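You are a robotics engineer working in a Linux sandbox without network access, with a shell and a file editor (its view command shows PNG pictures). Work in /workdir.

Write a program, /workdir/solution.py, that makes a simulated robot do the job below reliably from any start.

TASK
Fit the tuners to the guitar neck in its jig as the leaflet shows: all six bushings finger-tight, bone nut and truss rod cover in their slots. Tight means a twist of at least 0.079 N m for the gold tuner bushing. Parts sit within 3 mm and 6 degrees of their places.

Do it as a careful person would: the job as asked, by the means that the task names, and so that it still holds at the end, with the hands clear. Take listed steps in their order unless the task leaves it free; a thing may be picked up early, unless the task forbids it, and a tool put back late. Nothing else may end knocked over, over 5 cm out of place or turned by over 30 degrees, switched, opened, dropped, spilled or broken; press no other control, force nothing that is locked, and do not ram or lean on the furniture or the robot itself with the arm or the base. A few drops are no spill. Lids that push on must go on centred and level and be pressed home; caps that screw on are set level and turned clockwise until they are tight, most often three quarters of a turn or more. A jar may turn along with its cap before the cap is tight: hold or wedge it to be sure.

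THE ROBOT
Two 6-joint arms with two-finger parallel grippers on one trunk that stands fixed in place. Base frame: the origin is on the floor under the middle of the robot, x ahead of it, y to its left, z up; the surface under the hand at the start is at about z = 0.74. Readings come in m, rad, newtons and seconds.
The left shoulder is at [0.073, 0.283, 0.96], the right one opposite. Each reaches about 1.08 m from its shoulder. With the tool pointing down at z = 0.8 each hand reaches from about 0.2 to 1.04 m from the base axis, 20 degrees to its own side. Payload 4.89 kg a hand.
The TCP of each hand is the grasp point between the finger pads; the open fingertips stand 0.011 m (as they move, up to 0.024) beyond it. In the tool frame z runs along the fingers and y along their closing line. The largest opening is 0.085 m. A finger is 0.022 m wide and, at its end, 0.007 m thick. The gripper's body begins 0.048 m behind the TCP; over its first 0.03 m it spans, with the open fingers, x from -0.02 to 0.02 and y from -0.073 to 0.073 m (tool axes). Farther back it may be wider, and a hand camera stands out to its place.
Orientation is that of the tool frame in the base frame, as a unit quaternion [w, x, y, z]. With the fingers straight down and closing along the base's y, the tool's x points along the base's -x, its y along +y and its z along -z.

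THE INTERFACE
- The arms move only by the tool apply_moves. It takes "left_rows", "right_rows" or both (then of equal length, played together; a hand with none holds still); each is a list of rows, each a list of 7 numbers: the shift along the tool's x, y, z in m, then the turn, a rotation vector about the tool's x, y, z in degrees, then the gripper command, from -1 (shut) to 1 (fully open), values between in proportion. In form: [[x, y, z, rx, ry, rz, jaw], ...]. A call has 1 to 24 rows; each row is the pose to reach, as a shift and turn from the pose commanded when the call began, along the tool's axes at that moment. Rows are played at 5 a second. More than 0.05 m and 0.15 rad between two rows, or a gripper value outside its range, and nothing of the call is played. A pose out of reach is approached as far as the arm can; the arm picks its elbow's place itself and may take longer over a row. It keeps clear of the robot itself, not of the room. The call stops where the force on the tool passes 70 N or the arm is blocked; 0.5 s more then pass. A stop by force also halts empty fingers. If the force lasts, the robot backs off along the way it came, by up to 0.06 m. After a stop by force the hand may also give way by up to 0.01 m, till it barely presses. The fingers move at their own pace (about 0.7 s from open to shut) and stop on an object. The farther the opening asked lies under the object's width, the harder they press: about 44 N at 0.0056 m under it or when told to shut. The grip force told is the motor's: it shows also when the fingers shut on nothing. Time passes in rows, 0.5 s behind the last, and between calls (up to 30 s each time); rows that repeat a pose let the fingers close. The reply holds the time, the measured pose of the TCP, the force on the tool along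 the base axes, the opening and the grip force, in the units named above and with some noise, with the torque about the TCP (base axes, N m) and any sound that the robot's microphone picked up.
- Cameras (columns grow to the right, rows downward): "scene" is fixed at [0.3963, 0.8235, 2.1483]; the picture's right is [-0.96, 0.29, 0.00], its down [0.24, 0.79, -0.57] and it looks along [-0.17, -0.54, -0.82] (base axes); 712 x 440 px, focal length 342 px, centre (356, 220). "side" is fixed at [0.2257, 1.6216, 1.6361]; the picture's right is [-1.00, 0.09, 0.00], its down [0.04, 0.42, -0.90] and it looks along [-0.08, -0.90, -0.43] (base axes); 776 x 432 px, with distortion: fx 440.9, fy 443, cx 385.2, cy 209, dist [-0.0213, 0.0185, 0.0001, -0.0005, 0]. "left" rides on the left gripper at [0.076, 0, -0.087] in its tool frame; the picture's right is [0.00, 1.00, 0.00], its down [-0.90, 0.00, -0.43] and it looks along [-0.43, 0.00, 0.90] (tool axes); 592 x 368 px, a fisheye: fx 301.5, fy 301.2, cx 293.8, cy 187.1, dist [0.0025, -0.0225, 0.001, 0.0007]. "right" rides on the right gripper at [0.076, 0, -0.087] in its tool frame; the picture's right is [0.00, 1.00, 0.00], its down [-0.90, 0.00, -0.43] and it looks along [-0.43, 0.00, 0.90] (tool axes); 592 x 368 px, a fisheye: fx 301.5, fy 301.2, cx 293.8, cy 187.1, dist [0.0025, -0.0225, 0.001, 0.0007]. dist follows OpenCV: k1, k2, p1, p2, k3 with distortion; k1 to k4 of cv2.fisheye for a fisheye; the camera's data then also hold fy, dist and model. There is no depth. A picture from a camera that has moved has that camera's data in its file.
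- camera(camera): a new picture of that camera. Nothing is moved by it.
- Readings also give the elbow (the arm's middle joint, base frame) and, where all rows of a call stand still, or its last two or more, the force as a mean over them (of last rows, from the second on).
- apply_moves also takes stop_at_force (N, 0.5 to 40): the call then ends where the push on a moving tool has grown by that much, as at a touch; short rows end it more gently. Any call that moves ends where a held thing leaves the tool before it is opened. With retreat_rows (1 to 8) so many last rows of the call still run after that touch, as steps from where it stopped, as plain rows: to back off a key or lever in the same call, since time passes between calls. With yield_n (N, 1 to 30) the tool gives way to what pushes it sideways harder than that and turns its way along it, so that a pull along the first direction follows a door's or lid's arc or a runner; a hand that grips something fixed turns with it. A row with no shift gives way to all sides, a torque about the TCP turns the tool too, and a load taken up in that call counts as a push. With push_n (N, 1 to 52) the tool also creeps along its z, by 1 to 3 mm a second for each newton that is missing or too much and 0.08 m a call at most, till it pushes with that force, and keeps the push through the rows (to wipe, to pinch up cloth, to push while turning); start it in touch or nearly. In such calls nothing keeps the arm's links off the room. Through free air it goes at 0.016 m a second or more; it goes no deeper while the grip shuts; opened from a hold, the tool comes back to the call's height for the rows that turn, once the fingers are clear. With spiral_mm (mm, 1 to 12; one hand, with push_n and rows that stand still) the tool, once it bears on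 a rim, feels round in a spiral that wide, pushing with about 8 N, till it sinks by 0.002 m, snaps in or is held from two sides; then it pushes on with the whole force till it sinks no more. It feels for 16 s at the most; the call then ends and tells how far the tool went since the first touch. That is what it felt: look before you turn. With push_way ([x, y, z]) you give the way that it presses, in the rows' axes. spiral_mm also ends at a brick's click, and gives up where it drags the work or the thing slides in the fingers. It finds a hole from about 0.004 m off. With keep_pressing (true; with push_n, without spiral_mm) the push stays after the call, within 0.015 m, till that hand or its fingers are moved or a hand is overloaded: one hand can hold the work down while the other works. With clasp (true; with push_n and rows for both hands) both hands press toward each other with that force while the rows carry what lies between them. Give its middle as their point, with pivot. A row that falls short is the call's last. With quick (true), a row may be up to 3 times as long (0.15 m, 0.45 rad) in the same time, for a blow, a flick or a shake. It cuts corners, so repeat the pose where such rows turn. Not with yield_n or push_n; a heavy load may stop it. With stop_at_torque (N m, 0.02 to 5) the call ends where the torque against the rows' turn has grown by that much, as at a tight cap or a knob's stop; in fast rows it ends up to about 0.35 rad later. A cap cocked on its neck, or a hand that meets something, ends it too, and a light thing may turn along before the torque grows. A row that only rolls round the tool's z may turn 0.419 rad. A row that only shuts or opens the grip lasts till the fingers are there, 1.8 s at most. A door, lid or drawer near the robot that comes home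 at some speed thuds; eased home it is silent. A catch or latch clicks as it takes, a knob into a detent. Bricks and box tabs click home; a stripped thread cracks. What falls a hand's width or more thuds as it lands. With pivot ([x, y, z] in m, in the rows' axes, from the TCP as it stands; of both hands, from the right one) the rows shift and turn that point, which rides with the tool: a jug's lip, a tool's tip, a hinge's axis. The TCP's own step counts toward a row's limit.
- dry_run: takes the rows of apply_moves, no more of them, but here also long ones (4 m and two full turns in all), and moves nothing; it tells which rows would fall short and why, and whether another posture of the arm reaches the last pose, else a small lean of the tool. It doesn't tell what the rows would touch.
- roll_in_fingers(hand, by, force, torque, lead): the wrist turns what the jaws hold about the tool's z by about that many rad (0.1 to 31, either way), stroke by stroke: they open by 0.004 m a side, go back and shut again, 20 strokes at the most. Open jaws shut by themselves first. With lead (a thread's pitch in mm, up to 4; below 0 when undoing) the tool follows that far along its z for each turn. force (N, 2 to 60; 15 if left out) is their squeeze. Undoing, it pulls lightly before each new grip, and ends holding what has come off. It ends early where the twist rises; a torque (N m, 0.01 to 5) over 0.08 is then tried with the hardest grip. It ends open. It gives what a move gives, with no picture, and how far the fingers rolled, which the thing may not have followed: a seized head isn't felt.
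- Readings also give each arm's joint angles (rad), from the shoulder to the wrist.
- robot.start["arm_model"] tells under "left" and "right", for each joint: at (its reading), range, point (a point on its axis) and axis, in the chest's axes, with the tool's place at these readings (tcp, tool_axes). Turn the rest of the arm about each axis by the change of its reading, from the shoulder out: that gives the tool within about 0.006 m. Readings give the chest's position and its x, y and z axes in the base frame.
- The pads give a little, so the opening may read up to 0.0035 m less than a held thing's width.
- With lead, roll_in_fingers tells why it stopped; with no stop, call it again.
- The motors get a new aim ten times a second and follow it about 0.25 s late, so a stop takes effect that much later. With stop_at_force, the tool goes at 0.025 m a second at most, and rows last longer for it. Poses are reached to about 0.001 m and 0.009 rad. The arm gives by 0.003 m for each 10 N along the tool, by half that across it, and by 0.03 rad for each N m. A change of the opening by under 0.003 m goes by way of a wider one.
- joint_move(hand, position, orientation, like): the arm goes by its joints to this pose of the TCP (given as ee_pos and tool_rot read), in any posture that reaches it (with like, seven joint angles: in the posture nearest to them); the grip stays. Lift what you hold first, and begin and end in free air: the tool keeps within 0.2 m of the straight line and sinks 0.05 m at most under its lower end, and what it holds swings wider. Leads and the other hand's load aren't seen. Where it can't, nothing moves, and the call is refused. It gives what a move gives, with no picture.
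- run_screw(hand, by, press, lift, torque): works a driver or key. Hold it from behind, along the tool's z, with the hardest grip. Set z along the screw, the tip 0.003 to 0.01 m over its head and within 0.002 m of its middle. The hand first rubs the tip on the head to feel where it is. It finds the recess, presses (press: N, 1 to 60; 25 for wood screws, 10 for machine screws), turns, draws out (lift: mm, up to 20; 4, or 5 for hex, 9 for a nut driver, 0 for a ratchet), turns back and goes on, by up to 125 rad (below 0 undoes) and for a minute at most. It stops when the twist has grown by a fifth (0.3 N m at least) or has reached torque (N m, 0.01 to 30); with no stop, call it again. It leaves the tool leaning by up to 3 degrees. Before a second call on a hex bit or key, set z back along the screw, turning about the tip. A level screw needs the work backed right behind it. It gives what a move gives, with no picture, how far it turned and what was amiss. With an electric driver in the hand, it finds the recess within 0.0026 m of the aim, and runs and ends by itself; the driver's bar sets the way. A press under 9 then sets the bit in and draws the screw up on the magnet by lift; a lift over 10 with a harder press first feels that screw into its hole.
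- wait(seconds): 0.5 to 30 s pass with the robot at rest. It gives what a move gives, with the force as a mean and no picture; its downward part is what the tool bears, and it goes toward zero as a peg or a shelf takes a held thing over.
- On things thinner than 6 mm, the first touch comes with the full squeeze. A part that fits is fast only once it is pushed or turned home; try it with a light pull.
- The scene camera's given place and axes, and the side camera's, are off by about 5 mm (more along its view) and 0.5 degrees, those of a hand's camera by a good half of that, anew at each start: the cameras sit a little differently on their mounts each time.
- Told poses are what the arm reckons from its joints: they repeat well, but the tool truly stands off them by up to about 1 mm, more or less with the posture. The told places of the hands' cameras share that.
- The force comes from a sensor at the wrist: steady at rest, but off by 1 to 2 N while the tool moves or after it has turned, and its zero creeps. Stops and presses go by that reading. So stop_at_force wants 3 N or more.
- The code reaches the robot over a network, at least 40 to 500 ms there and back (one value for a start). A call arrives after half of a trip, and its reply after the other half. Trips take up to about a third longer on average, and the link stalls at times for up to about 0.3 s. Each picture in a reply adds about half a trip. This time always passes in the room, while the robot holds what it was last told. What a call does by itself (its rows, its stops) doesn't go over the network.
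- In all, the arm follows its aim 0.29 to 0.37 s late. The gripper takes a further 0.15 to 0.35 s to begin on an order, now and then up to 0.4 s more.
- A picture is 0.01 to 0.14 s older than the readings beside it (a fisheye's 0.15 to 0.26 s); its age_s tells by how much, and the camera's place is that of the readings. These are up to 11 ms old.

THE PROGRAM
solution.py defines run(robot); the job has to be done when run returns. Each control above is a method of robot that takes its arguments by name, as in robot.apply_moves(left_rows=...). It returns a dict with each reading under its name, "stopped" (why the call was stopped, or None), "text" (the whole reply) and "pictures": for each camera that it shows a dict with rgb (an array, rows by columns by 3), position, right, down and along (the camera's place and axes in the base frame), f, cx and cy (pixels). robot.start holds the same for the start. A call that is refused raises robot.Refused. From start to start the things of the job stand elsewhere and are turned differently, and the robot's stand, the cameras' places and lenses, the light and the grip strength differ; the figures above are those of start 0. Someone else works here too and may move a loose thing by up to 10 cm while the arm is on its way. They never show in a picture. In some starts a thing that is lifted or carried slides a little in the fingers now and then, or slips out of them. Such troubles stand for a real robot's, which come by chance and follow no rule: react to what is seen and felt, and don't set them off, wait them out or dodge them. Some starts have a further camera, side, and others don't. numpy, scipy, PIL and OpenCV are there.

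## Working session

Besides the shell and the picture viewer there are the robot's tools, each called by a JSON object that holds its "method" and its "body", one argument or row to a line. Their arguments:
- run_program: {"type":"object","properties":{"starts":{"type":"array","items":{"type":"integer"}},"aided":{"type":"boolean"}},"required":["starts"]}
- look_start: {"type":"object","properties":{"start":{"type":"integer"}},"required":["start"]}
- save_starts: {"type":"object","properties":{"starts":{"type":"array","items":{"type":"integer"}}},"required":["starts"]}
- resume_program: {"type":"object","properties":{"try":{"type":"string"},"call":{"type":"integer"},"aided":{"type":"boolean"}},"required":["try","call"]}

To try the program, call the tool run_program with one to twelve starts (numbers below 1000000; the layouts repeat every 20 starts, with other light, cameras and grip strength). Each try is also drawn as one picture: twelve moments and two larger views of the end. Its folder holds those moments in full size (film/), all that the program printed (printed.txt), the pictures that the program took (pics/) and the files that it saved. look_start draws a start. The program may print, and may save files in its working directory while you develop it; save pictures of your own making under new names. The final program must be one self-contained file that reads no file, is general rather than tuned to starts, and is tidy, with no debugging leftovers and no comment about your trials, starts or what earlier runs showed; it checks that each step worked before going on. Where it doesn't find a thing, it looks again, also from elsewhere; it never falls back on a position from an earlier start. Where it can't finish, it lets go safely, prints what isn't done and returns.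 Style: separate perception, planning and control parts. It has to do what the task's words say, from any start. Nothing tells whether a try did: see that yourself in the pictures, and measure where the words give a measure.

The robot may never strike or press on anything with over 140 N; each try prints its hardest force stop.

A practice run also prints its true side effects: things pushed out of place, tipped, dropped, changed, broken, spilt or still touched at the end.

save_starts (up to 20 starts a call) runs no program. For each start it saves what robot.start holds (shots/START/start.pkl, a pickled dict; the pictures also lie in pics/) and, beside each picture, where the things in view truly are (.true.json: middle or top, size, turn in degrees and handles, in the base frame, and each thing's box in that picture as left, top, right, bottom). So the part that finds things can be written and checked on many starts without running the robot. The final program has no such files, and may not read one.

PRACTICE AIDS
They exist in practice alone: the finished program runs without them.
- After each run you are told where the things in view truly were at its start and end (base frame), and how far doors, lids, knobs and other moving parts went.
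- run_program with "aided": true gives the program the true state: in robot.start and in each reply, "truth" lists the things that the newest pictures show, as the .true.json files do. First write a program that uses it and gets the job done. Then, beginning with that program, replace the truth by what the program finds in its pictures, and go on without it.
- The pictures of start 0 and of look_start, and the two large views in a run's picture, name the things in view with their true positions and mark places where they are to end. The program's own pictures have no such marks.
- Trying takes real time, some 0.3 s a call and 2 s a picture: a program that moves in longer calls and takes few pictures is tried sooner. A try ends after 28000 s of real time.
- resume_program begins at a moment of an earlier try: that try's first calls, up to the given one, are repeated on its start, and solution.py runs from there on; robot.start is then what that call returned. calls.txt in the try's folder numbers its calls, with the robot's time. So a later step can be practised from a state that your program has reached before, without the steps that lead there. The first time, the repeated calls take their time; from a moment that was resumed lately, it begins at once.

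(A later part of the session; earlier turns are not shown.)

```bash
cd /workdir; cat src/d3_parts.py src/d4_model.py src/e_arm.py
```

```text
# ---- The loose parts

class Lead:
    """A place where a loose part may lie. Once it has been looked at closely it has a shape and a pose."""

    def __init__(self, place, strength, golden=False):
        self.place, self.strength, self.golden = place, strength, golden
        self.shape = self.pose = None

    def identify(self, shape, pose):
        self.shape, self.pose, self.place = shape, pose, pose(shape.middle)
        return self

    def bodies(self):
        if self.shape:
            return self.shape.bodies(self.pose)
        return [prism(oval(20 if self.golden else 40, count=12), -10, 12 if self.golden else 42) * MM + self.place]


def apart(first, second):
    """The level distance between places."""
    return np.linalg.norm((np.asarray(first) - second)[..., :2], axis=-1)


def spot_map(image, flat, radius):
    """High where an image over a map has a round bright spot of about this radius."""
    width, free = radius / flat.pitch, flat.free.astype(np.float32)
    smooth = cv2.GaussianBlur(image * free, (0, 0), width) / (cv2.GaussianBlur(free, (0, 0), width) + 1e-6)
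    xx, xy, yy = (cv2.Sobel(smooth, -1, dx, 2 - dx, scale=width ** 2 / 4) for dx in (2, 1, 0))
    return np.maximum(-(xx + yy) / 2 - 0.7 * np.hypot((xx - yy) / 2, xy), 0)


def find_leads(views, place, radius, furniture):
    """The golden and the pale spots that views show round a place, strongest first. Those on furniture count less."""
    sums, weights = 0, 1e-3
    for view in views:
        flat = Flat(view, Pose(place), (2 * radius + 0.04,) * 2, 1.25 * MM)
        pale = np.log(flat.rgb[..., 1:].sum(2) + 20)
        spots = np.array([spot_map(np.clip(-tints(flat.rgb)[1], 0, 2), flat, 4.5 * MM),
                          np.maximum(spot_map(pale, flat, 5 * MM), spot_map(pale, flat, 10 * MM))])
        covered = sample(cv2.dilate(view.paint(furniture), disc(3)), flat.pixels, cv2.INTER_NEAREST)
        steep = unit(view.pose.p - flat.points)[..., 2]  # seen from straight above, brass is white with glare
        weight = cv2.erode(flat.free.astype(np.uint8), disc(4)) * np.array([steep ** 8 * (1.01 - steep) * 10, steep ** 10])
        sums, weights = sums + weight * spots * (1 - 0.8 * covered), weights + weight
    leads = []
    for golden, strength in zip((True, False), (sums / weights).astype(np.float32)):
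        peaks = (strength == cv2.dilate(strength, disc(8))) & (strength > 0.03) & (apart(flat.points, place) < radius)
        leads += [Lead(spot, float(value), golden) for spot, value in zip(flat.points[peaks], strength[peaks])]
    return sorted(leads, key=lambda lead: -lead.strength)


# For each shape: the leans in which it lies still on a level surface, and others that it has when propped on something.
STEADY = {TUNER: [turn(X, 0), turn(Y, 90), turn(Y, -90), turn(X, -90)],
          BUSHING: [turn(X, 0), turn(X, 180), turn(X, 46), turn(X, 102)],
          NUT: [turn(X, 0), turn(Y, 90), turn(Y, -90), turn(Y, 180)],
          COVER: [turn(X, 0), turn(X, 180), turn(X, 35), turn(X, -35)]}
PROPPED = {TUNER: [turn(X, 20), turn(X, -20), turn(Y, 20), turn(Y, -20)],
           BUSHING: [turn(X, 92) @ turn(Z, 30)], NUT: [], COVER: []}


def resting_turns(shape):
    """The orientations in which a part may lie, coarsely spaced."""
    turns = []
    for lean in STEADY[shape] + PROPPED[shape]:
        level = abs(lean[2, 2]) > 0.99
        step = {BUSHING: 10 if level else 15, NUT: 6}.get(shape, 10)
        span = {BUSHING: 60, COVER: 180, NUT: 180}.get(shape, 360) if level else 360
        turns += [turn(Z, yaw) @ lean for yaw in range(0, span, step)]
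    return turns


def lower(view, shape, pose, ground):
    """Slides a pose along a view's line of sight until it rests on the ground."""
    ray = unit(pose(shape.middle) - view.pose.p)
    for _ in range(2):
        pose = pose.shifted(ray * ground.gap(pose(shape.skin), -2) / -ray[2])
    return pose


def steadied(shape, pose):
    """The nearest pose in which the part would lie still on a level surface, and how far it is in degrees."""
    up = pose.R[2]
    ups = [lean[2] for lean in STEADY[shape]]
    if shape is BUSHING:
        ups = [np.array([*unit(up[:2]) * np.hypot(*other[:2]), other[2]]) for other in ups]
    nearest = max(ups, key=lambda other: other @ up)
    return pose.turned(swing(pose.R @ nearest, Z), pose(shape.middle)), angle_between(nearest, up)


def polish(views, shape, pose, ground):
    """Fits a part freely and as lying still, and returns the better fit as (score, pose)."""
    free = refine(views, shape, pose, give=(5, 5, 3, 10, 10, 15))
    still, lean = steadied(shape, free)
    fits = [(0.9 if shape is TUNER else 0.8, free)]
    if lean < 25:
        still = lower(views[0], shape, still, ground)
        fits.append((1.0, refine(views, shape, still, (2, 1.5, 1.5), (3, 3, 0.1, 0.01, 0.01, 10))))

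    def score(weight, pose):
        points = pose(shape.skin)
        afloat = max(ground.gap(points, 2), -ground.gap(points, -2), 1.5 * MM) - 1.5 * MM
        return weight * evidence(views, shape, pose) * max(1 - afloat / (15 * MM), 0.7)

    return max(((score(*fit), fit[1]) for fit in fits), key=lambda fit: fit[0])


def locate(views, shape, place, ground):
    """The best fit of a shape near a place, as (score, pose). The first view looks straight down."""
    starts = []
    for leans in ([m for m in resting_turns(shape) if m[2, 2] > 0.9], [m for m in resting_turns(shape) if m[2, 2] <= 0.9]):
        starts += search(views[0], shape, leans, place, 0.7 * shape.radius + 2 * MM, 30 if shape is BUSHING else 6)
    starts = [refine(views, shape, lower(views[0], shape, pose, ground), (4, 2), (4, 4, 1, 3, 3, 8)) for pose in starts]
    starts.sort(key=lambda pose: -evidence(views, shape, pose))
    return max((polish(views, shape, pose, ground) for pose in starts[:4]), key=lambda fit: fit[0], default=(0, None))


def plausible(views, shape, pose):
    """Whether the views bear out a part at a pose, by its edges and its colour."""
    means, lengths = np.array([agreement(view, shape, pose) for view in views]).T
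    if lengths.sum() < 30:
        return False
    edges = np.average(means, weights=lengths)
    if shape is BUSHING:
        return edges > 0.3 and np.concatenate([brass(view, pose) for view in views]).mean() > 0.45
    colours = np.vstack([view.rgb[(view.paint(shape.bodies(pose)) & view.free) > 0] for view in views])
    return edges > 0.41 and (shape is TUNER or np.median(tints(colours)[1]) > -0.6)


def fit_seated(views, shape, expected):
    """Fits a part that should be at a pose; a bushing may have any yaw there."""
    starts = [expected @ upright((0, 0, 0), yaw) for yaw in ((0, 20, 40) if shape is BUSHING else (0,))]
    poses = [refine(views, shape, pose, (4, 3, 2, 1.5, 1.5), (2, 2, 2, 4, 4, 8)) for pose in starts]
    return max(poses, key=lambda pose: evidence(views, shape, pose))


def fit_held(view, shape, held):
    """The pose of a held part in the tool's frame: as it was, unless the view shows well that it has slid."""
    before = view.tool @ held
    down = -view.tool.R[2] * (1, 0, 1)
    starts = [before.shifted(view.tool.R @ down * slide) for slide in mm(0, 2, 4, 7)]
    axes = view.tool.R @ swing(Z, down)
    fits = [refine([view], shape, pose, give=(0.4, 0.1, 2, 1, 6, 1), axes=axes) for pose in starts]
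    best = max(fits, key=lambda pose: evidence([view], shape, pose))
    gain = agreement(view, shape, best)[0] - agreement(view, shape, before)[0]
    return view.tool.inverse() @ best if gain > 0.08 and agreement(view, shape, best)[0] > 0.35 else held


def in_seat(shape, pose, seat):
    if not pose:
        return False
    degrees = pose.tilt / 2 if shape is BUSHING else pose.gap(seat)[1]
    return np.linalg.norm(pose(shape.middle) - seat(shape.middle)) < 2.3 * MM and degrees < 5


# ---- What is known of the bench

class Bench:
    """The poses of the large things, the leads to the loose parts, and the seats that are filled."""

    def __init__(self):
        self.jig = self.tray = self.board = self.neck = None
        self.leaflet, self.leads, self.setbacks = [], [], []
        self.neck_fitted = False
        self.filled = {shape: set() for shape in SEATS}

    def open_seats(self, shape):
        return [number for number in range(len(SEATS[shape])) if number not in self.filled[shape]]

    def furniture(self):
        """The bodies of the things on which no loose part is expected."""
        things = [(JIG, self.jig), (BOARD, self.board), (NECK, self.neck)]
        things += [(shape, self.jig @ SEATS[shape][number]) for shape in SEATS for number in self.filled[shape]]
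        return [body for shape, pose in things if pose for body in shape.bodies(pose)] + self.leaflet

    def ground(self, place, half=0.15):
        return Relief(self.furniture() + TRAY.bodies(self.tray), place, half)

    def relief(self, place, without=None, half=0.4, pitch=MM):
        loose = [lead for lead in self.leads if lead is not without and (lead.shape or lead.strength > 0.14)]
        bodies = self.furniture() + [body for lead in loose for body in lead.bodies()]
        return Relief(bodies + (TRAY.bodies(self.tray) if self.tray else []), place, half, pitch)

    def skyline(self):
        """A coarse relief of all that is in reach."""
        return self.relief((0.6, 0), half=0.8, pitch=4 * MM)

    def explains(self, place):
        """Whether a place lies on a part that is already known."""
        return any(apart(lead.pose(lead.shape.skin), place).min() < 5 * MM for lead in self.leads if lead.shape)

    def glance(self, views, place, radius):
        """Renews the leads round a place from views that were taken from afar."""
        fresh = find_leads(views, [*place[:2], TABLE + 12 * MM], radius, self.furniture())
        self.leads = [lead for lead in self.leads if apart(lead.place, place) >= radius] + fresh

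    def study(self, views, place, radius=0.06):
        """Finds the shapes and the poses of the parts round a place from close views."""
        ground, near = self.ground(place), [lead for lead in self.leads if apart(lead.place, place) < radius]
        self.leads = [lead for lead in self.leads if lead not in near]
        level = np.array([*place[:2], ground.height(place) + 6 * MM])
        fresh = find_leads(views, level, radius, self.furniture() if level[2] < TABLE + 0.017 else [])
        fresh = [lead for lead in fresh if lead.strength > (0.04 if apart(lead.place, place) < 0.015 else 0.1)]
        for lead in [lead for lead in near if lead.shape] + sorted(fresh, key=lambda lead: not lead.golden)[:12]:
            if not self.explains(lead.place) and self.recognise(views, lead, ground):
                self.leads.append(lead)
        self.leads = [lead for lead in self.leads if lead.shape or not self.explains(lead.place)]

    def recognise(self, views, lead, ground):
        """Gives a lead the shape and the pose that fit best. Tells whether any does."""
        shapes = [lead.shape] if lead.shape else [BUSHING] if lead.golden else [TUNER, COVER, NUT]
        fits = [(*locate(views, shape, lead.place, ground), shape) for shape in shapes if self.open_seats(shape)]
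        for _, pose, shape in sorted(fits, key=lambda fit: -fit[0]):
            if pose and plausible(views, shape, pose) and not self.taken(pose(shape.middle)):
                if shape is NUT:
                    pose = facing(pose, self.tray.R[:, 0])
                return lead.identify(shape, pose)
        return None

    def taken(self, place):
        """Whether a known part, loose or fitted, has its middle at a place."""
        middles = [(self.jig @ SEATS[shape][number])(shape.middle) for shape in SEATS for number in self.filled[shape]]
        middles += [lead.place for lead in self.leads if lead.shape]
        return any(np.linalg.norm(middle - place) < 8 * MM for middle in middles)

    def promise(self, lead, shape):
        """How well a lead is worth following in the search for a part."""
        if lead.shape:
            worth = float(lead.shape is shape)
        else:
            worth = lead.strength * (1.0 if lead.golden == (shape is BUSHING) else 0.4)
            worth *= 3 if shape is NUT and apart(lead.place, self.tray(NUT_STAND)) < 0.025 else 1
        return worth * 0.4 ** sum(apart(lead.place, place) < 0.015 for place in self.setbacks)

    def best_lead(self, shape):
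        return max(self.leads, key=lambda lead: self.promise(lead, shape), default=None)


# ======================================================================================================================
# Planning
# ======================================================================================================================

HOVER = 0.035  # how far from a part, or from its seat, the hand stops to look
ABOVE_ALL = TABLE + 0.06  # no loose part stands as high
HOUSING = 0.065 * unit([way for way in itertools.product((-1, 0, 1), repeat=3) if any(way)])


class Arm:
    """What one arm can reach, from the model that the robot tells of it."""

    def __init__(self, start, side):
        model = start["arm_model"][side]
        chest = Pose(start["chest position"], np.array(start["chest axes"]).T)
        joints = [i for i, (low, high) in enumerate(model["range"]) if high > low]
        base, shoulder, elbow, wrist, _, hand = chest(np.array(model["point"])[joints])
        axes = np.array(model["axis"])[joints] @ chest.R.T
        across, tcp = axes[1], chest(model["tcp"])
        pivot = chest(model["point"][joints[4]])
        centre = pivot + axes[4] * np.dot(hand - pivot, axes[4])

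        def in_plane(v):
            return np.linalg.norm(v - across * np.dot(v, across))

        self.base = np.array([*base[:2], shoulder[2]])
        self.offset = np.dot(centre - base, across)
        self.tool_length = np.linalg.norm(tcp - centre)
        self.wrist_length = in_plane(centre - wrist)
        self.span = in_plane(elbow - shoulder) + in_plane(wrist - elbow)
        self.roll_limit = np.degrees(model["range"][joints[5]][1])

    def posture(self, tool):
        """The share of its span that the arm uses, its last joint's angle, and the places of its wrist's housings."""
        along = tool.R[:, 2]
        centre = tool.p - self.tool_length * along
        out = centre - self.base
        heading = np.arctan2(out[1], out[0]) - np.arcsin(np.clip(self.offset / np.hypot(*out[:2]), -1, 1))
        across = np.array([-np.sin(heading), np.cos(heading), 0.0])
        link = unit(np.cross(along, across))
        wrist = centre - self.wrist_length * link
        stretch = np.linalg.norm(wrist - self.base - self.offset * across) / self.span
        roll = np.degrees(np.arctan2(np.dot(link, tool.R[:, 1]), -np.dot(link, tool.R[:, 0])))
        return stretch, roll, np.array([centre, wrist, wrist - self.offset * across])

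    def heading(self, place):
        return np.degrees(np.arctan2(*(place - self.base)[1::-1]))

    def skin(self, tool, opening):
        """Points on the hand and the wrist."""
        housings = self.posture(tool)[2][:, None] + HOUSING
        return np.vstack([tool(hand_skin(round(opening / MM))), housings.reshape(-1, 3)])

    def reaches(self, tool, spare_roll=8.0):
        stretch, roll, housings = self.posture(tool)
        return (0.25 < stretch < 0.985 and abs(roll) < self.roll_limit - spare_roll
                and housings[:, 2].min() > TABLE + 0.105)

    def path(self, start, goal, step, step_degrees):
        """Poses along a straight line; the tool rolls the way round that its last joint allows."""
        lean = spin_of(swing(Z, start.R.T @ goal.R[:, 2]))
        rest = spin(lean).T @ start.R.T @ goal.R
        roll = np.degrees(np.arctan2(rest[1, 0], rest[0, 0]))
        roll += 360 * np.round((self.posture(goal)[1] - self.posture(start)[1] - roll) / 360)
        count = max(np.linalg.norm(goal.p - start.p) / step,
                    np.hypot(roll, np.degrees(np.linalg.norm(lean))) / step_degrees * 1.1)
        count = max(1, int(np.ceil(count)))
        return [Pose(start.p + (goal.p - start.p) * t, start.R @ spin(lean * t) @ turn(Z, roll * t))
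                for t in np.arange(1, count + 1) / count]
```

```bash
cd /workdir; cat src/f_plan.py src/g_hand.py
```

```text
def lack_of_height(skyline, points):
    """By how much points must rise to pass well over everything."""
    return max(0.012 - skyline.gap(points, 3), ABOVE_ALL - points[:, 2].min())


def free_height(hand, goal, skyline):
    """The height of the TCP at which a hand, with what it holds, passes over everything on its way to a goal."""
    heights = []
    for tool in [hand.pose] + hand.arm.path(hand.pose, goal, 0.02, 12):
        points = hand.arm.skin(tool, max(hand.width, hand.opening))
        if hand.grasp:
            points = np.vstack([points, (tool @ hand.grasp.held)(hand.grasp.shape.skin)])
        heights.append(tool.p[2] + lack_of_height(skyline, points))
    return max(heights)


def vantage(hand, skyline, target, bearing=0.0, tilt=0.0, off=8.0, distance=0.16):
    """A free pose in reach from which a hand's camera sees a target, or None.

    The tool turns by bearing from the arm's direction and points out by tilt; the line of sight lies off beyond that.
    """
    for share, more, farther in itertools.product((1, 0.5, 0), (0, 10, 20, 30), (0, 0.02, 0.05, 0.09)):
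        matrix = turn(Z, hand.arm.heading(target) + share * bearing) @ turn(Y, -tilt - more) @ DOWN
        ray = matrix @ turn(Y, -off) @ Z
        tool = Pose(target - (distance + farther) * ray - matrix @ hand.camera.mount.p, matrix)
        if hand.arm.reaches(tool) and lack_of_height(skyline, hand.arm.skin(tool, WIDEST)) <= 0:
            return tool
    return None


# ---- Taking hold of a part

class Pinch:
    """A way to hold a part: across one of its solids, on its axis at a height, closing at one of some yaws (mm)."""

    def __init__(self, solid, height, width, depths, yaws=None, cost=0.0):
        self.solid, self.centre, self.width = solid, mm(0, 0, height), width * MM
        self.depths, self.yaws, self.cost = mm(*depths), yaws, cost

    def closing_lines(self, pose):
        """The directions, level or nearly, along which the fingers may close."""
        level = np.degrees(np.arctan2(pose.R[2, 0], -pose.R[2, 1])) if pose.tilt > 1 else 0.0
        yaws = np.array(self.yaws) if self.yaws else level + np.arange(0, 180, 15)
        lines = [pose.R @ turn(Z, yaw) @ X for yaw in [*yaws, *yaws + 180]]
        return [line for line in lines if abs(line[2]) < 0.25]


PINCHES = {TUNER: [Pinch(2, 30, 6, (9, 6, 3))],
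           BUSHING: [Pinch(2, 8, 11.8, (2.5,), (30, 90, 150)), Pinch(2, 8, 12.5, (2.5,), cost=0.6),
                     Pinch(1, 3.6, 15, (5, 3.5, 2.3), cost=1.5)],
           NUT: [Pinch(0, 6.5, 6, (2,), (0,)), Pinch(0, 4.5, 43, (3, 1.5), (90,), cost=3.0)],
           COVER: [Pinch(1, 7.5, 24, (2.5,), (90,)), Pinch(1, 7.5, 38, (2.5,), (0,), cost=1.5)]}


class Grasp:
    """A hand's hold on a part: the part's pose in the tool's frame, its width, and the opening that frees it."""

    def __init__(self, hand, shape, held, width, opening, cost=0.0):
        self.hand, self.shape, self.held, self.width, self.opening, self.cost = hand, shape, held, width, opening, cost

    def tool(self, pose):
        """The tool's pose that goes with a pose of the part."""
        return pose @ self.held.inverse()

    def reaches(self, tool):
        return all(self.hand.arm.reaches(pose) for pose in (tool, tool.backed(HOVER), tool.shifted(Z * 0.06)))


def tool_matrix(line, lean):
    """The tool's orientation that closes along a line and leans about it by so many degrees from straight down."""
    along = turn(line, lean) @ unit(line * line[2] - Z)
    return np.column_stack([np.cross(line, along), line, along])


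def between_pads(points, tip, spare):
    """Which points, in the tool's frame, lie between the pads if these are taken larger by a spare length."""
    return (np.abs(points[:, 0]) < 11 * MM + spare) & (points[:, 2] < tip + spare)


def square_holds(shape, pose, slant=180):
    """The tool's poses in a part's own pinches, as (cost, width, pose), the best first.

    slant is the most degrees that the tool may be off the part's axis.
    """
    options = []
    for pinch in PINCHES[shape]:
        for line, lean in itertools.product(pinch.closing_lines(pose), np.arange(-60, 61, 7.5)):
            matrix = tool_matrix(line, lean)
            askew = angle_between(matrix[:, 2], -pose.R[:, 2])
            cost = pinch.cost + (min(askew, 60) / 25) ** 2 + (lean / 35) ** 2 + 4 * abs(line[2]) + 0.2 * matrix[0, 0]
            options += [(cost + (pinch.depths[0] - depth) / (4 * MM) + (aside / (6 * MM)) ** 2, pinch, matrix, aside, depth)
                        for depth in pinch.depths for aside in mm(0, 3, -3, 6, -6, 8.5, -8.5) if askew <= slant]
    for cost, pinch, matrix, aside, depth in sorted(options, key=lambda option: option[0]):
        tip = fingertip(pinch.width)
        tool = Pose(pose(pinch.centre) + matrix @ [aside, 0, depth - tip], matrix)
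        rest = (tool.inverse() @ pose)(shape.skin[shape.skin_owner != pinch.solid])
        if not np.any(between_pads(rest, tip, 1 * MM) & (np.abs(rest[:, 1]) > pinch.width / 2) | (rest[:, 2] < tip - 42 * MM)):
            yield cost, pinch.width, tool


def rough_holds(shape, pose):
    """Any poses of the tool in which the pads meet a part at two places that face each other, the best first."""
    options, skin, middle = [], pose(shape.skin), pose(shape.skin.mean(0))
    for yaw, lean in itertools.product(range(0, 360, 6), (0, 15, -15, 30, -30)):
        frame = Pose(middle, tool_matrix(turn(Z, yaw) @ X, lean))
        points = frame.local(skin)
        for aside, tip in itertools.product(mm(0, 4, -4, 7, -7, 10, -10, 14, -14), mm(8, 4, 2, 0, -2, -4)):
            sure, near = (points[between_pads(points - aside * X, tip, spare)] for spare in mm(-1.5, 1))
            if len(sure) < 12:
                continue
            low, high = sure[:, 1].min(), sure[:, 1].max()
            first, second = (sure[np.abs(sure[:, 1] - side) < 0.4 * MM][:, ::2] for side in (low, high))
            offset = np.linalg.norm(np.maximum(np.maximum(first.min(0) - second.max(0), second.min(0) - first.max(0)), 0))
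            skew, width = offset / (high - low + 1e-9), high - low
            if skew < 0.25 and width > 5 * MM and np.ptp(near[:, 1]) < width + 0.7 * MM:
                lever = np.linalg.norm(first.mean(0) + second.mean(0)) / 2
                cost = 10 * skew + lever / (5 * MM) + (lean / 25) ** 2 + abs(aside) / (8 * MM) - tip / (4 * MM)
                options.append((cost, width, frame @ Pose([aside, (low + high) / 2, tip - fingertip(width)])))
    return sorted(options, key=lambda option: option[0])


def grasps(hands, shape, pose, holds, relief, shunned):
    """The holds on a part that are free and in reach, as grasps, the best first. The first hand is preferred."""
    ready, order = [], itertools.count()
    for cost, width, tool in holds:
        while ready and ready[0][0] <= cost:
            yield heapq.heappop(ready)[2]
        tips = box(mm(-11, 11), (-width / 2 - 6 * MM, width / 2 + 6 * MM), (fingertip(width),))
        if relief.gap(tool(tips)) < 1 * MM:
            continue
        cost += 3 * sum(np.all(np.less(tool.gap(other), (0.015, 25))) for other in shunned)
        for hand in filter(lambda hand: hand.arm.reaches(tool), hands):
            for room, margin, tight in ((6 * MM, 3, 0.0), (4 * MM, 2, 0.5), (2.5 * MM, 1, 1.5)):
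                grasp = Grasp(hand, shape, tool.inverse() @ pose, width, width + 2 * room,
                              cost + tight + (hand is not hands[0]))
                if relief.gap(hand.arm.skin(tool, grasp.opening), margin) >= 1 * MM and grasp.reaches(tool):
                    heapq.heappush(ready, (grasp.cost, next(order), grasp))
                    break
    yield from (entry[2] for entry in sorted(ready))


# ---- Putting a part in its seat, or down on the tray

# For each shape: the yaws that it may have in its seat, and how far above the seat the fingers may let it go.
SEATING = {TUNER: ((0,), 0.0), BUSHING: (range(0, 360, 15), 5 * MM), NUT: ((0,), 2.6 * MM), COVER: ((0, 180), 2.5 * MM)}


def shortfall(grasp, tool, relief):
    """How far above this pose the hand meets something on its way down; below zero if it has room to spare."""
    return -min(relief.gap(grasp.hand.arm.skin(tool, opening), 2) for opening in (grasp.width, grasp.width + 8 * MM))


def placement(grasp, jig, numbers, relief):
    """The best seat for a part in this grasp, as (cost, its number, the part's pose in the jig's frame), or None."""
    (yaws, most), options = SEATING[grasp.shape], []
    for number in numbers:
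        for seat in (SEATS[grasp.shape][number] @ upright((0, 0, 0), yaw) for yaw in yaws):
            tool = grasp.tool(jig @ seat)
            if grasp.reaches(tool) and (short := shortfall(grasp, tool, relief)) <= most:
                stretch, roll, _ = grasp.hand.arm.posture(tool)
                options.append((max(short / MM + 3, 0) / 3 + abs(roll) / 400 + stretch ** 8 / 2, number, seat))
        if options:
            break
    return min(options, key=lambda option: option[0], default=None)


def plan_fit(candidates, jig, numbers, relief):
    """Among grasps, the one that best takes its part straight to a seat, or None."""
    best, least = None, np.inf
    for grasp in itertools.islice(candidates, 250):
        if grasp.cost + 0.3 > least:
            break
        option = placement(grasp, jig, numbers, relief)
        if option and grasp.cost + option[0] < least:
            best, least = grasp, grasp.cost + option[0]
    return best


def landings(grasp, pose):
    """Ways to let a part down by tipping the tool about its closing line, as (cost, the part's orientation)."""
    tips = box(mm(-11, 11), (0,), (fingertip(grasp.width),))
    for degrees in np.arange(-120, 121, 7.5):
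        part = pose.turned(turn(grasp.tool(pose).R[:, 1], degrees))
        tool = grasp.tool(part)
        if tool.tilt >= 120:
            still, lean = steadied(grasp.shape, part)
            fall = max(part(grasp.shape.corners)[:, 2].min() - tool(tips)[:, 2].min() + 1 * MM, 0)
            if lean <= 25 and fall < 8 * MM:
                yield still.tilt / 10 + lean / 8 + fall / (1.5 * MM), part.R


def tray_spot(grasp, matrix, tray, relief):
    """The tool's pose that lets a part down on the free end of the tray in an orientation, but for its yaw; or None."""
    shape, arm = grasp.shape, grasp.hand.arm
    places = [tray(mm(x, y, 0)) for x in (40, 10, 70, 100) for y in (-25, 0, 25)]
    rings = [at_height(oval(width), 1) * MM for width in (20, 50, 80)]
    places.sort(key=lambda place: -sum(relief.gap(place + ring, 10) > 0 for ring in rings))
    for place in places:
        outward = arm.heading(place) - np.degrees(np.arctan2(-matrix[1, 2], -matrix[0, 2]))
        for yaw in sorted(range(-180, 180, 30), key=abs):
            part = Pose(place, turn(Z, outward + yaw) @ matrix)
            part = part.shifted(place - part(shape.middle))
            part = part.shifted(Z * (place[2] - part(shape.corners)[:, 2].min()))
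            tool = grasp.tool(part)
            short = max(shortfall(grasp, tool, relief) + 1 * MM, 0)
            if grasp.reaches(tool) and short < 9 * MM and relief.gap(part(shape.skin), 10) > -1 * MM:
                return tool.shifted(Z * short)
    return None


def plan_set_down(candidates, pose, tray, relief):
    """Among grasps, the one that lets a part down on the tray most nearly upright: (grasp, the tool's pose) or None."""
    distinct = {}
    for grasp in itertools.islice(candidates, 1500):
        distinct.setdefault((grasp.hand, *np.round(grasp.held.p / MM), *np.round(grasp.held.R[:, 2], 2)), grasp)
    options = [(cost + grasp.cost / 2, grasp, matrix) for grasp in itertools.islice(distinct.values(), 250)
               for cost, matrix in landings(grasp, pose)]
    for _, grasp, matrix in sorted(options, key=lambda option: option[0])[:30]:
        if tool := tray_spot(grasp, matrix, tray, relief):
            return grasp, tool
    return None


def plan_handling(bench, hands, lead, shunned):
    """What to do with a part: (grasp, None) to fit it, (grasp, the tool's pose) to put it on the tray first, or None."""
    shape, pose = lead.shape, lead.pose
    around, jig, tray = (bench.relief(place, lead) for place in (lead.place, bench.jig.p, bench.tray.p))

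    def free(holds):
        return grasps(hands, shape, pose, holds, around, shunned)

    if grasp := plan_fit(free(square_holds(shape, pose, slant=58)), bench.jig, bench.open_seats(shape), jig):
        return grasp, None
    return (plan_set_down(free(square_holds(shape, pose)), pose, bench.tray, tray)
            or plan_set_down(free(rough_holds(shape, pose)), pose, bench.tray, tray))


# ======================================================================================================================
# Control
# ======================================================================================================================

class Setback(Exception):
    """A step did not come out as planned."""


class Hand:
    """Moves one arm and its gripper, and takes pictures with its camera."""

    def __init__(self, robot, side, readings):
        self.robot, self.side, self.readings = robot, side, readings
        self.arm = Arm(robot.start, side)
        self.camera = Camera(robot.start["pictures"][side], self.pose)
        self.home = Pose([0.42, 0.55 if side == "left" else -0.55, 1.0], DOWN)
        self.width = WIDEST  # the opening that it is told
        self.grasp = None  # its hold on the part that it carries
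        self.jig = None  # the jig's pose as this hand's camera has measured it

    def read(self, name):
        return self.readings[f"{self.side}_{name}"]

    @property
    def pose(self):
        w, x, y, z = self.read("tool_rot")
        return Pose(self.read("ee_pos"), Rotation.from_quat([x, y, z, w]).as_matrix())

    @property
    def opening(self):
        return self.read("opening")

    def holds(self, width):
        return max(width - 4.5 * MM, 1.5 * MM) < self.opening < width + 3 * MM

    def call(self, control, **arguments):
        try:
            reply = getattr(self.robot, control)(**arguments)
        except self.robot.Refused as refusal:
            raise Setback(f"{control} was refused: {refusal}") from refusal
        self.readings.update(reply)
        return reply

    def play(self, poses, **options):
        """Plays poses as rows, in as many calls as they need. Returns why it was stopped, or None."""
        poses = list(poses)
        while poses:
            back, rows = self.pose.inverse(), []
            while poses and len(rows) < 24:
                step = back @ poses[0]
                twist = np.degrees(spin_of(step.R))
                if rows and np.linalg.norm(twist) > 170:
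                    break
                rows.append([*step.p.tolist(), *twist.tolist(), float(2 * self.width / WIDEST - 1)])
                poses.pop(0)
            if stopped := self.call("apply_moves", **{f"{self.side}_rows": rows}, **options)["stopped"]:
                return stopped
        return None

    def go(self, *goals, step=0.02, step_degrees=7.5, rest=1):
        """Moves in straight lines through the goals."""
        poses, start = [], self.pose
        for goal in goals:
            poses += self.arm.path(start, goal, step, step_degrees) + [goal] * (goal is not goals[-1])
            start = goal
        if stopped := self.play(poses + [start] * rest, quick=bool(step > 0.04 or step_degrees > 8)):
            raise Setback(f"the {self.side} hand was stopped: {stopped}")

    def travel(self, goal, height, pace=1.0):
        """Goes up to a height that is free, across, and down to the goal."""
        here = self.pose
        top = max(height, min(here.p[2], goal.p[2]))
        stops = [pose.shifted(Z * (top - pose.p[2])) for pose in (here, goal) if pose.p[2] < top - 0.002]
        self.go(*stops, goal, step=0.05 * pace, step_degrees=16 * pace, rest=2)
        if np.any(np.greater(self.pose.gap(goal), (0.01, 4))):
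            raise Setback(f"the {self.side} hand fell short of its goal")

    def settle(self, goal):
        """Moves to a goal nearby and takes out what the move leaves over."""
        for _ in range(3):
            if np.all(np.less(self.pose.gap(goal), (0.2 * MM, 0.15))):
                break
            self.go(goal, step=0.01)

    def feel(self, way, force=4.0, step=1.5 * MM):
        """Moves along a vector until the hand meets something. Tells whether it did."""
        count = max(1, int(np.ceil(np.linalg.norm(way) / step)))
        poses = [self.pose.shifted(way * (k + 1) / count) for k in range(count)]
        return self.play(poses + poses[-1:], stop_at_force=force) is not None

    def feel_round(self, reach):
        """Bears down and feels for a hole in a spiral."""
        self.play([self.pose] * 2, push_n=8, spiral_mm=reach / MM, push_way=(-self.pose.R[2]).tolist())
        return self.readings["text"]

    def grip(self, width):
        self.width = float(np.clip(width, 0, WIDEST))
        self.play([self.pose] * 2)

    def twist(self, radians, torque):
        """Turns a bushing along its thread, stroke by stroke. Tells whether the torque was reached."""
        reply = self.call("roll_in_fingers", hand=self.side, by=radians, force=15, torque=torque,
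                          lead=float(np.sign(radians) * PITCH / MM))
        self.width = self.opening
        return "torque" in (reply["stopped"] or "")

    def look(self):
        picture = self.robot.camera(camera=self.side)["pictures"][self.side]
        return View(picture, self.pose, self.opening, self.camera)
```

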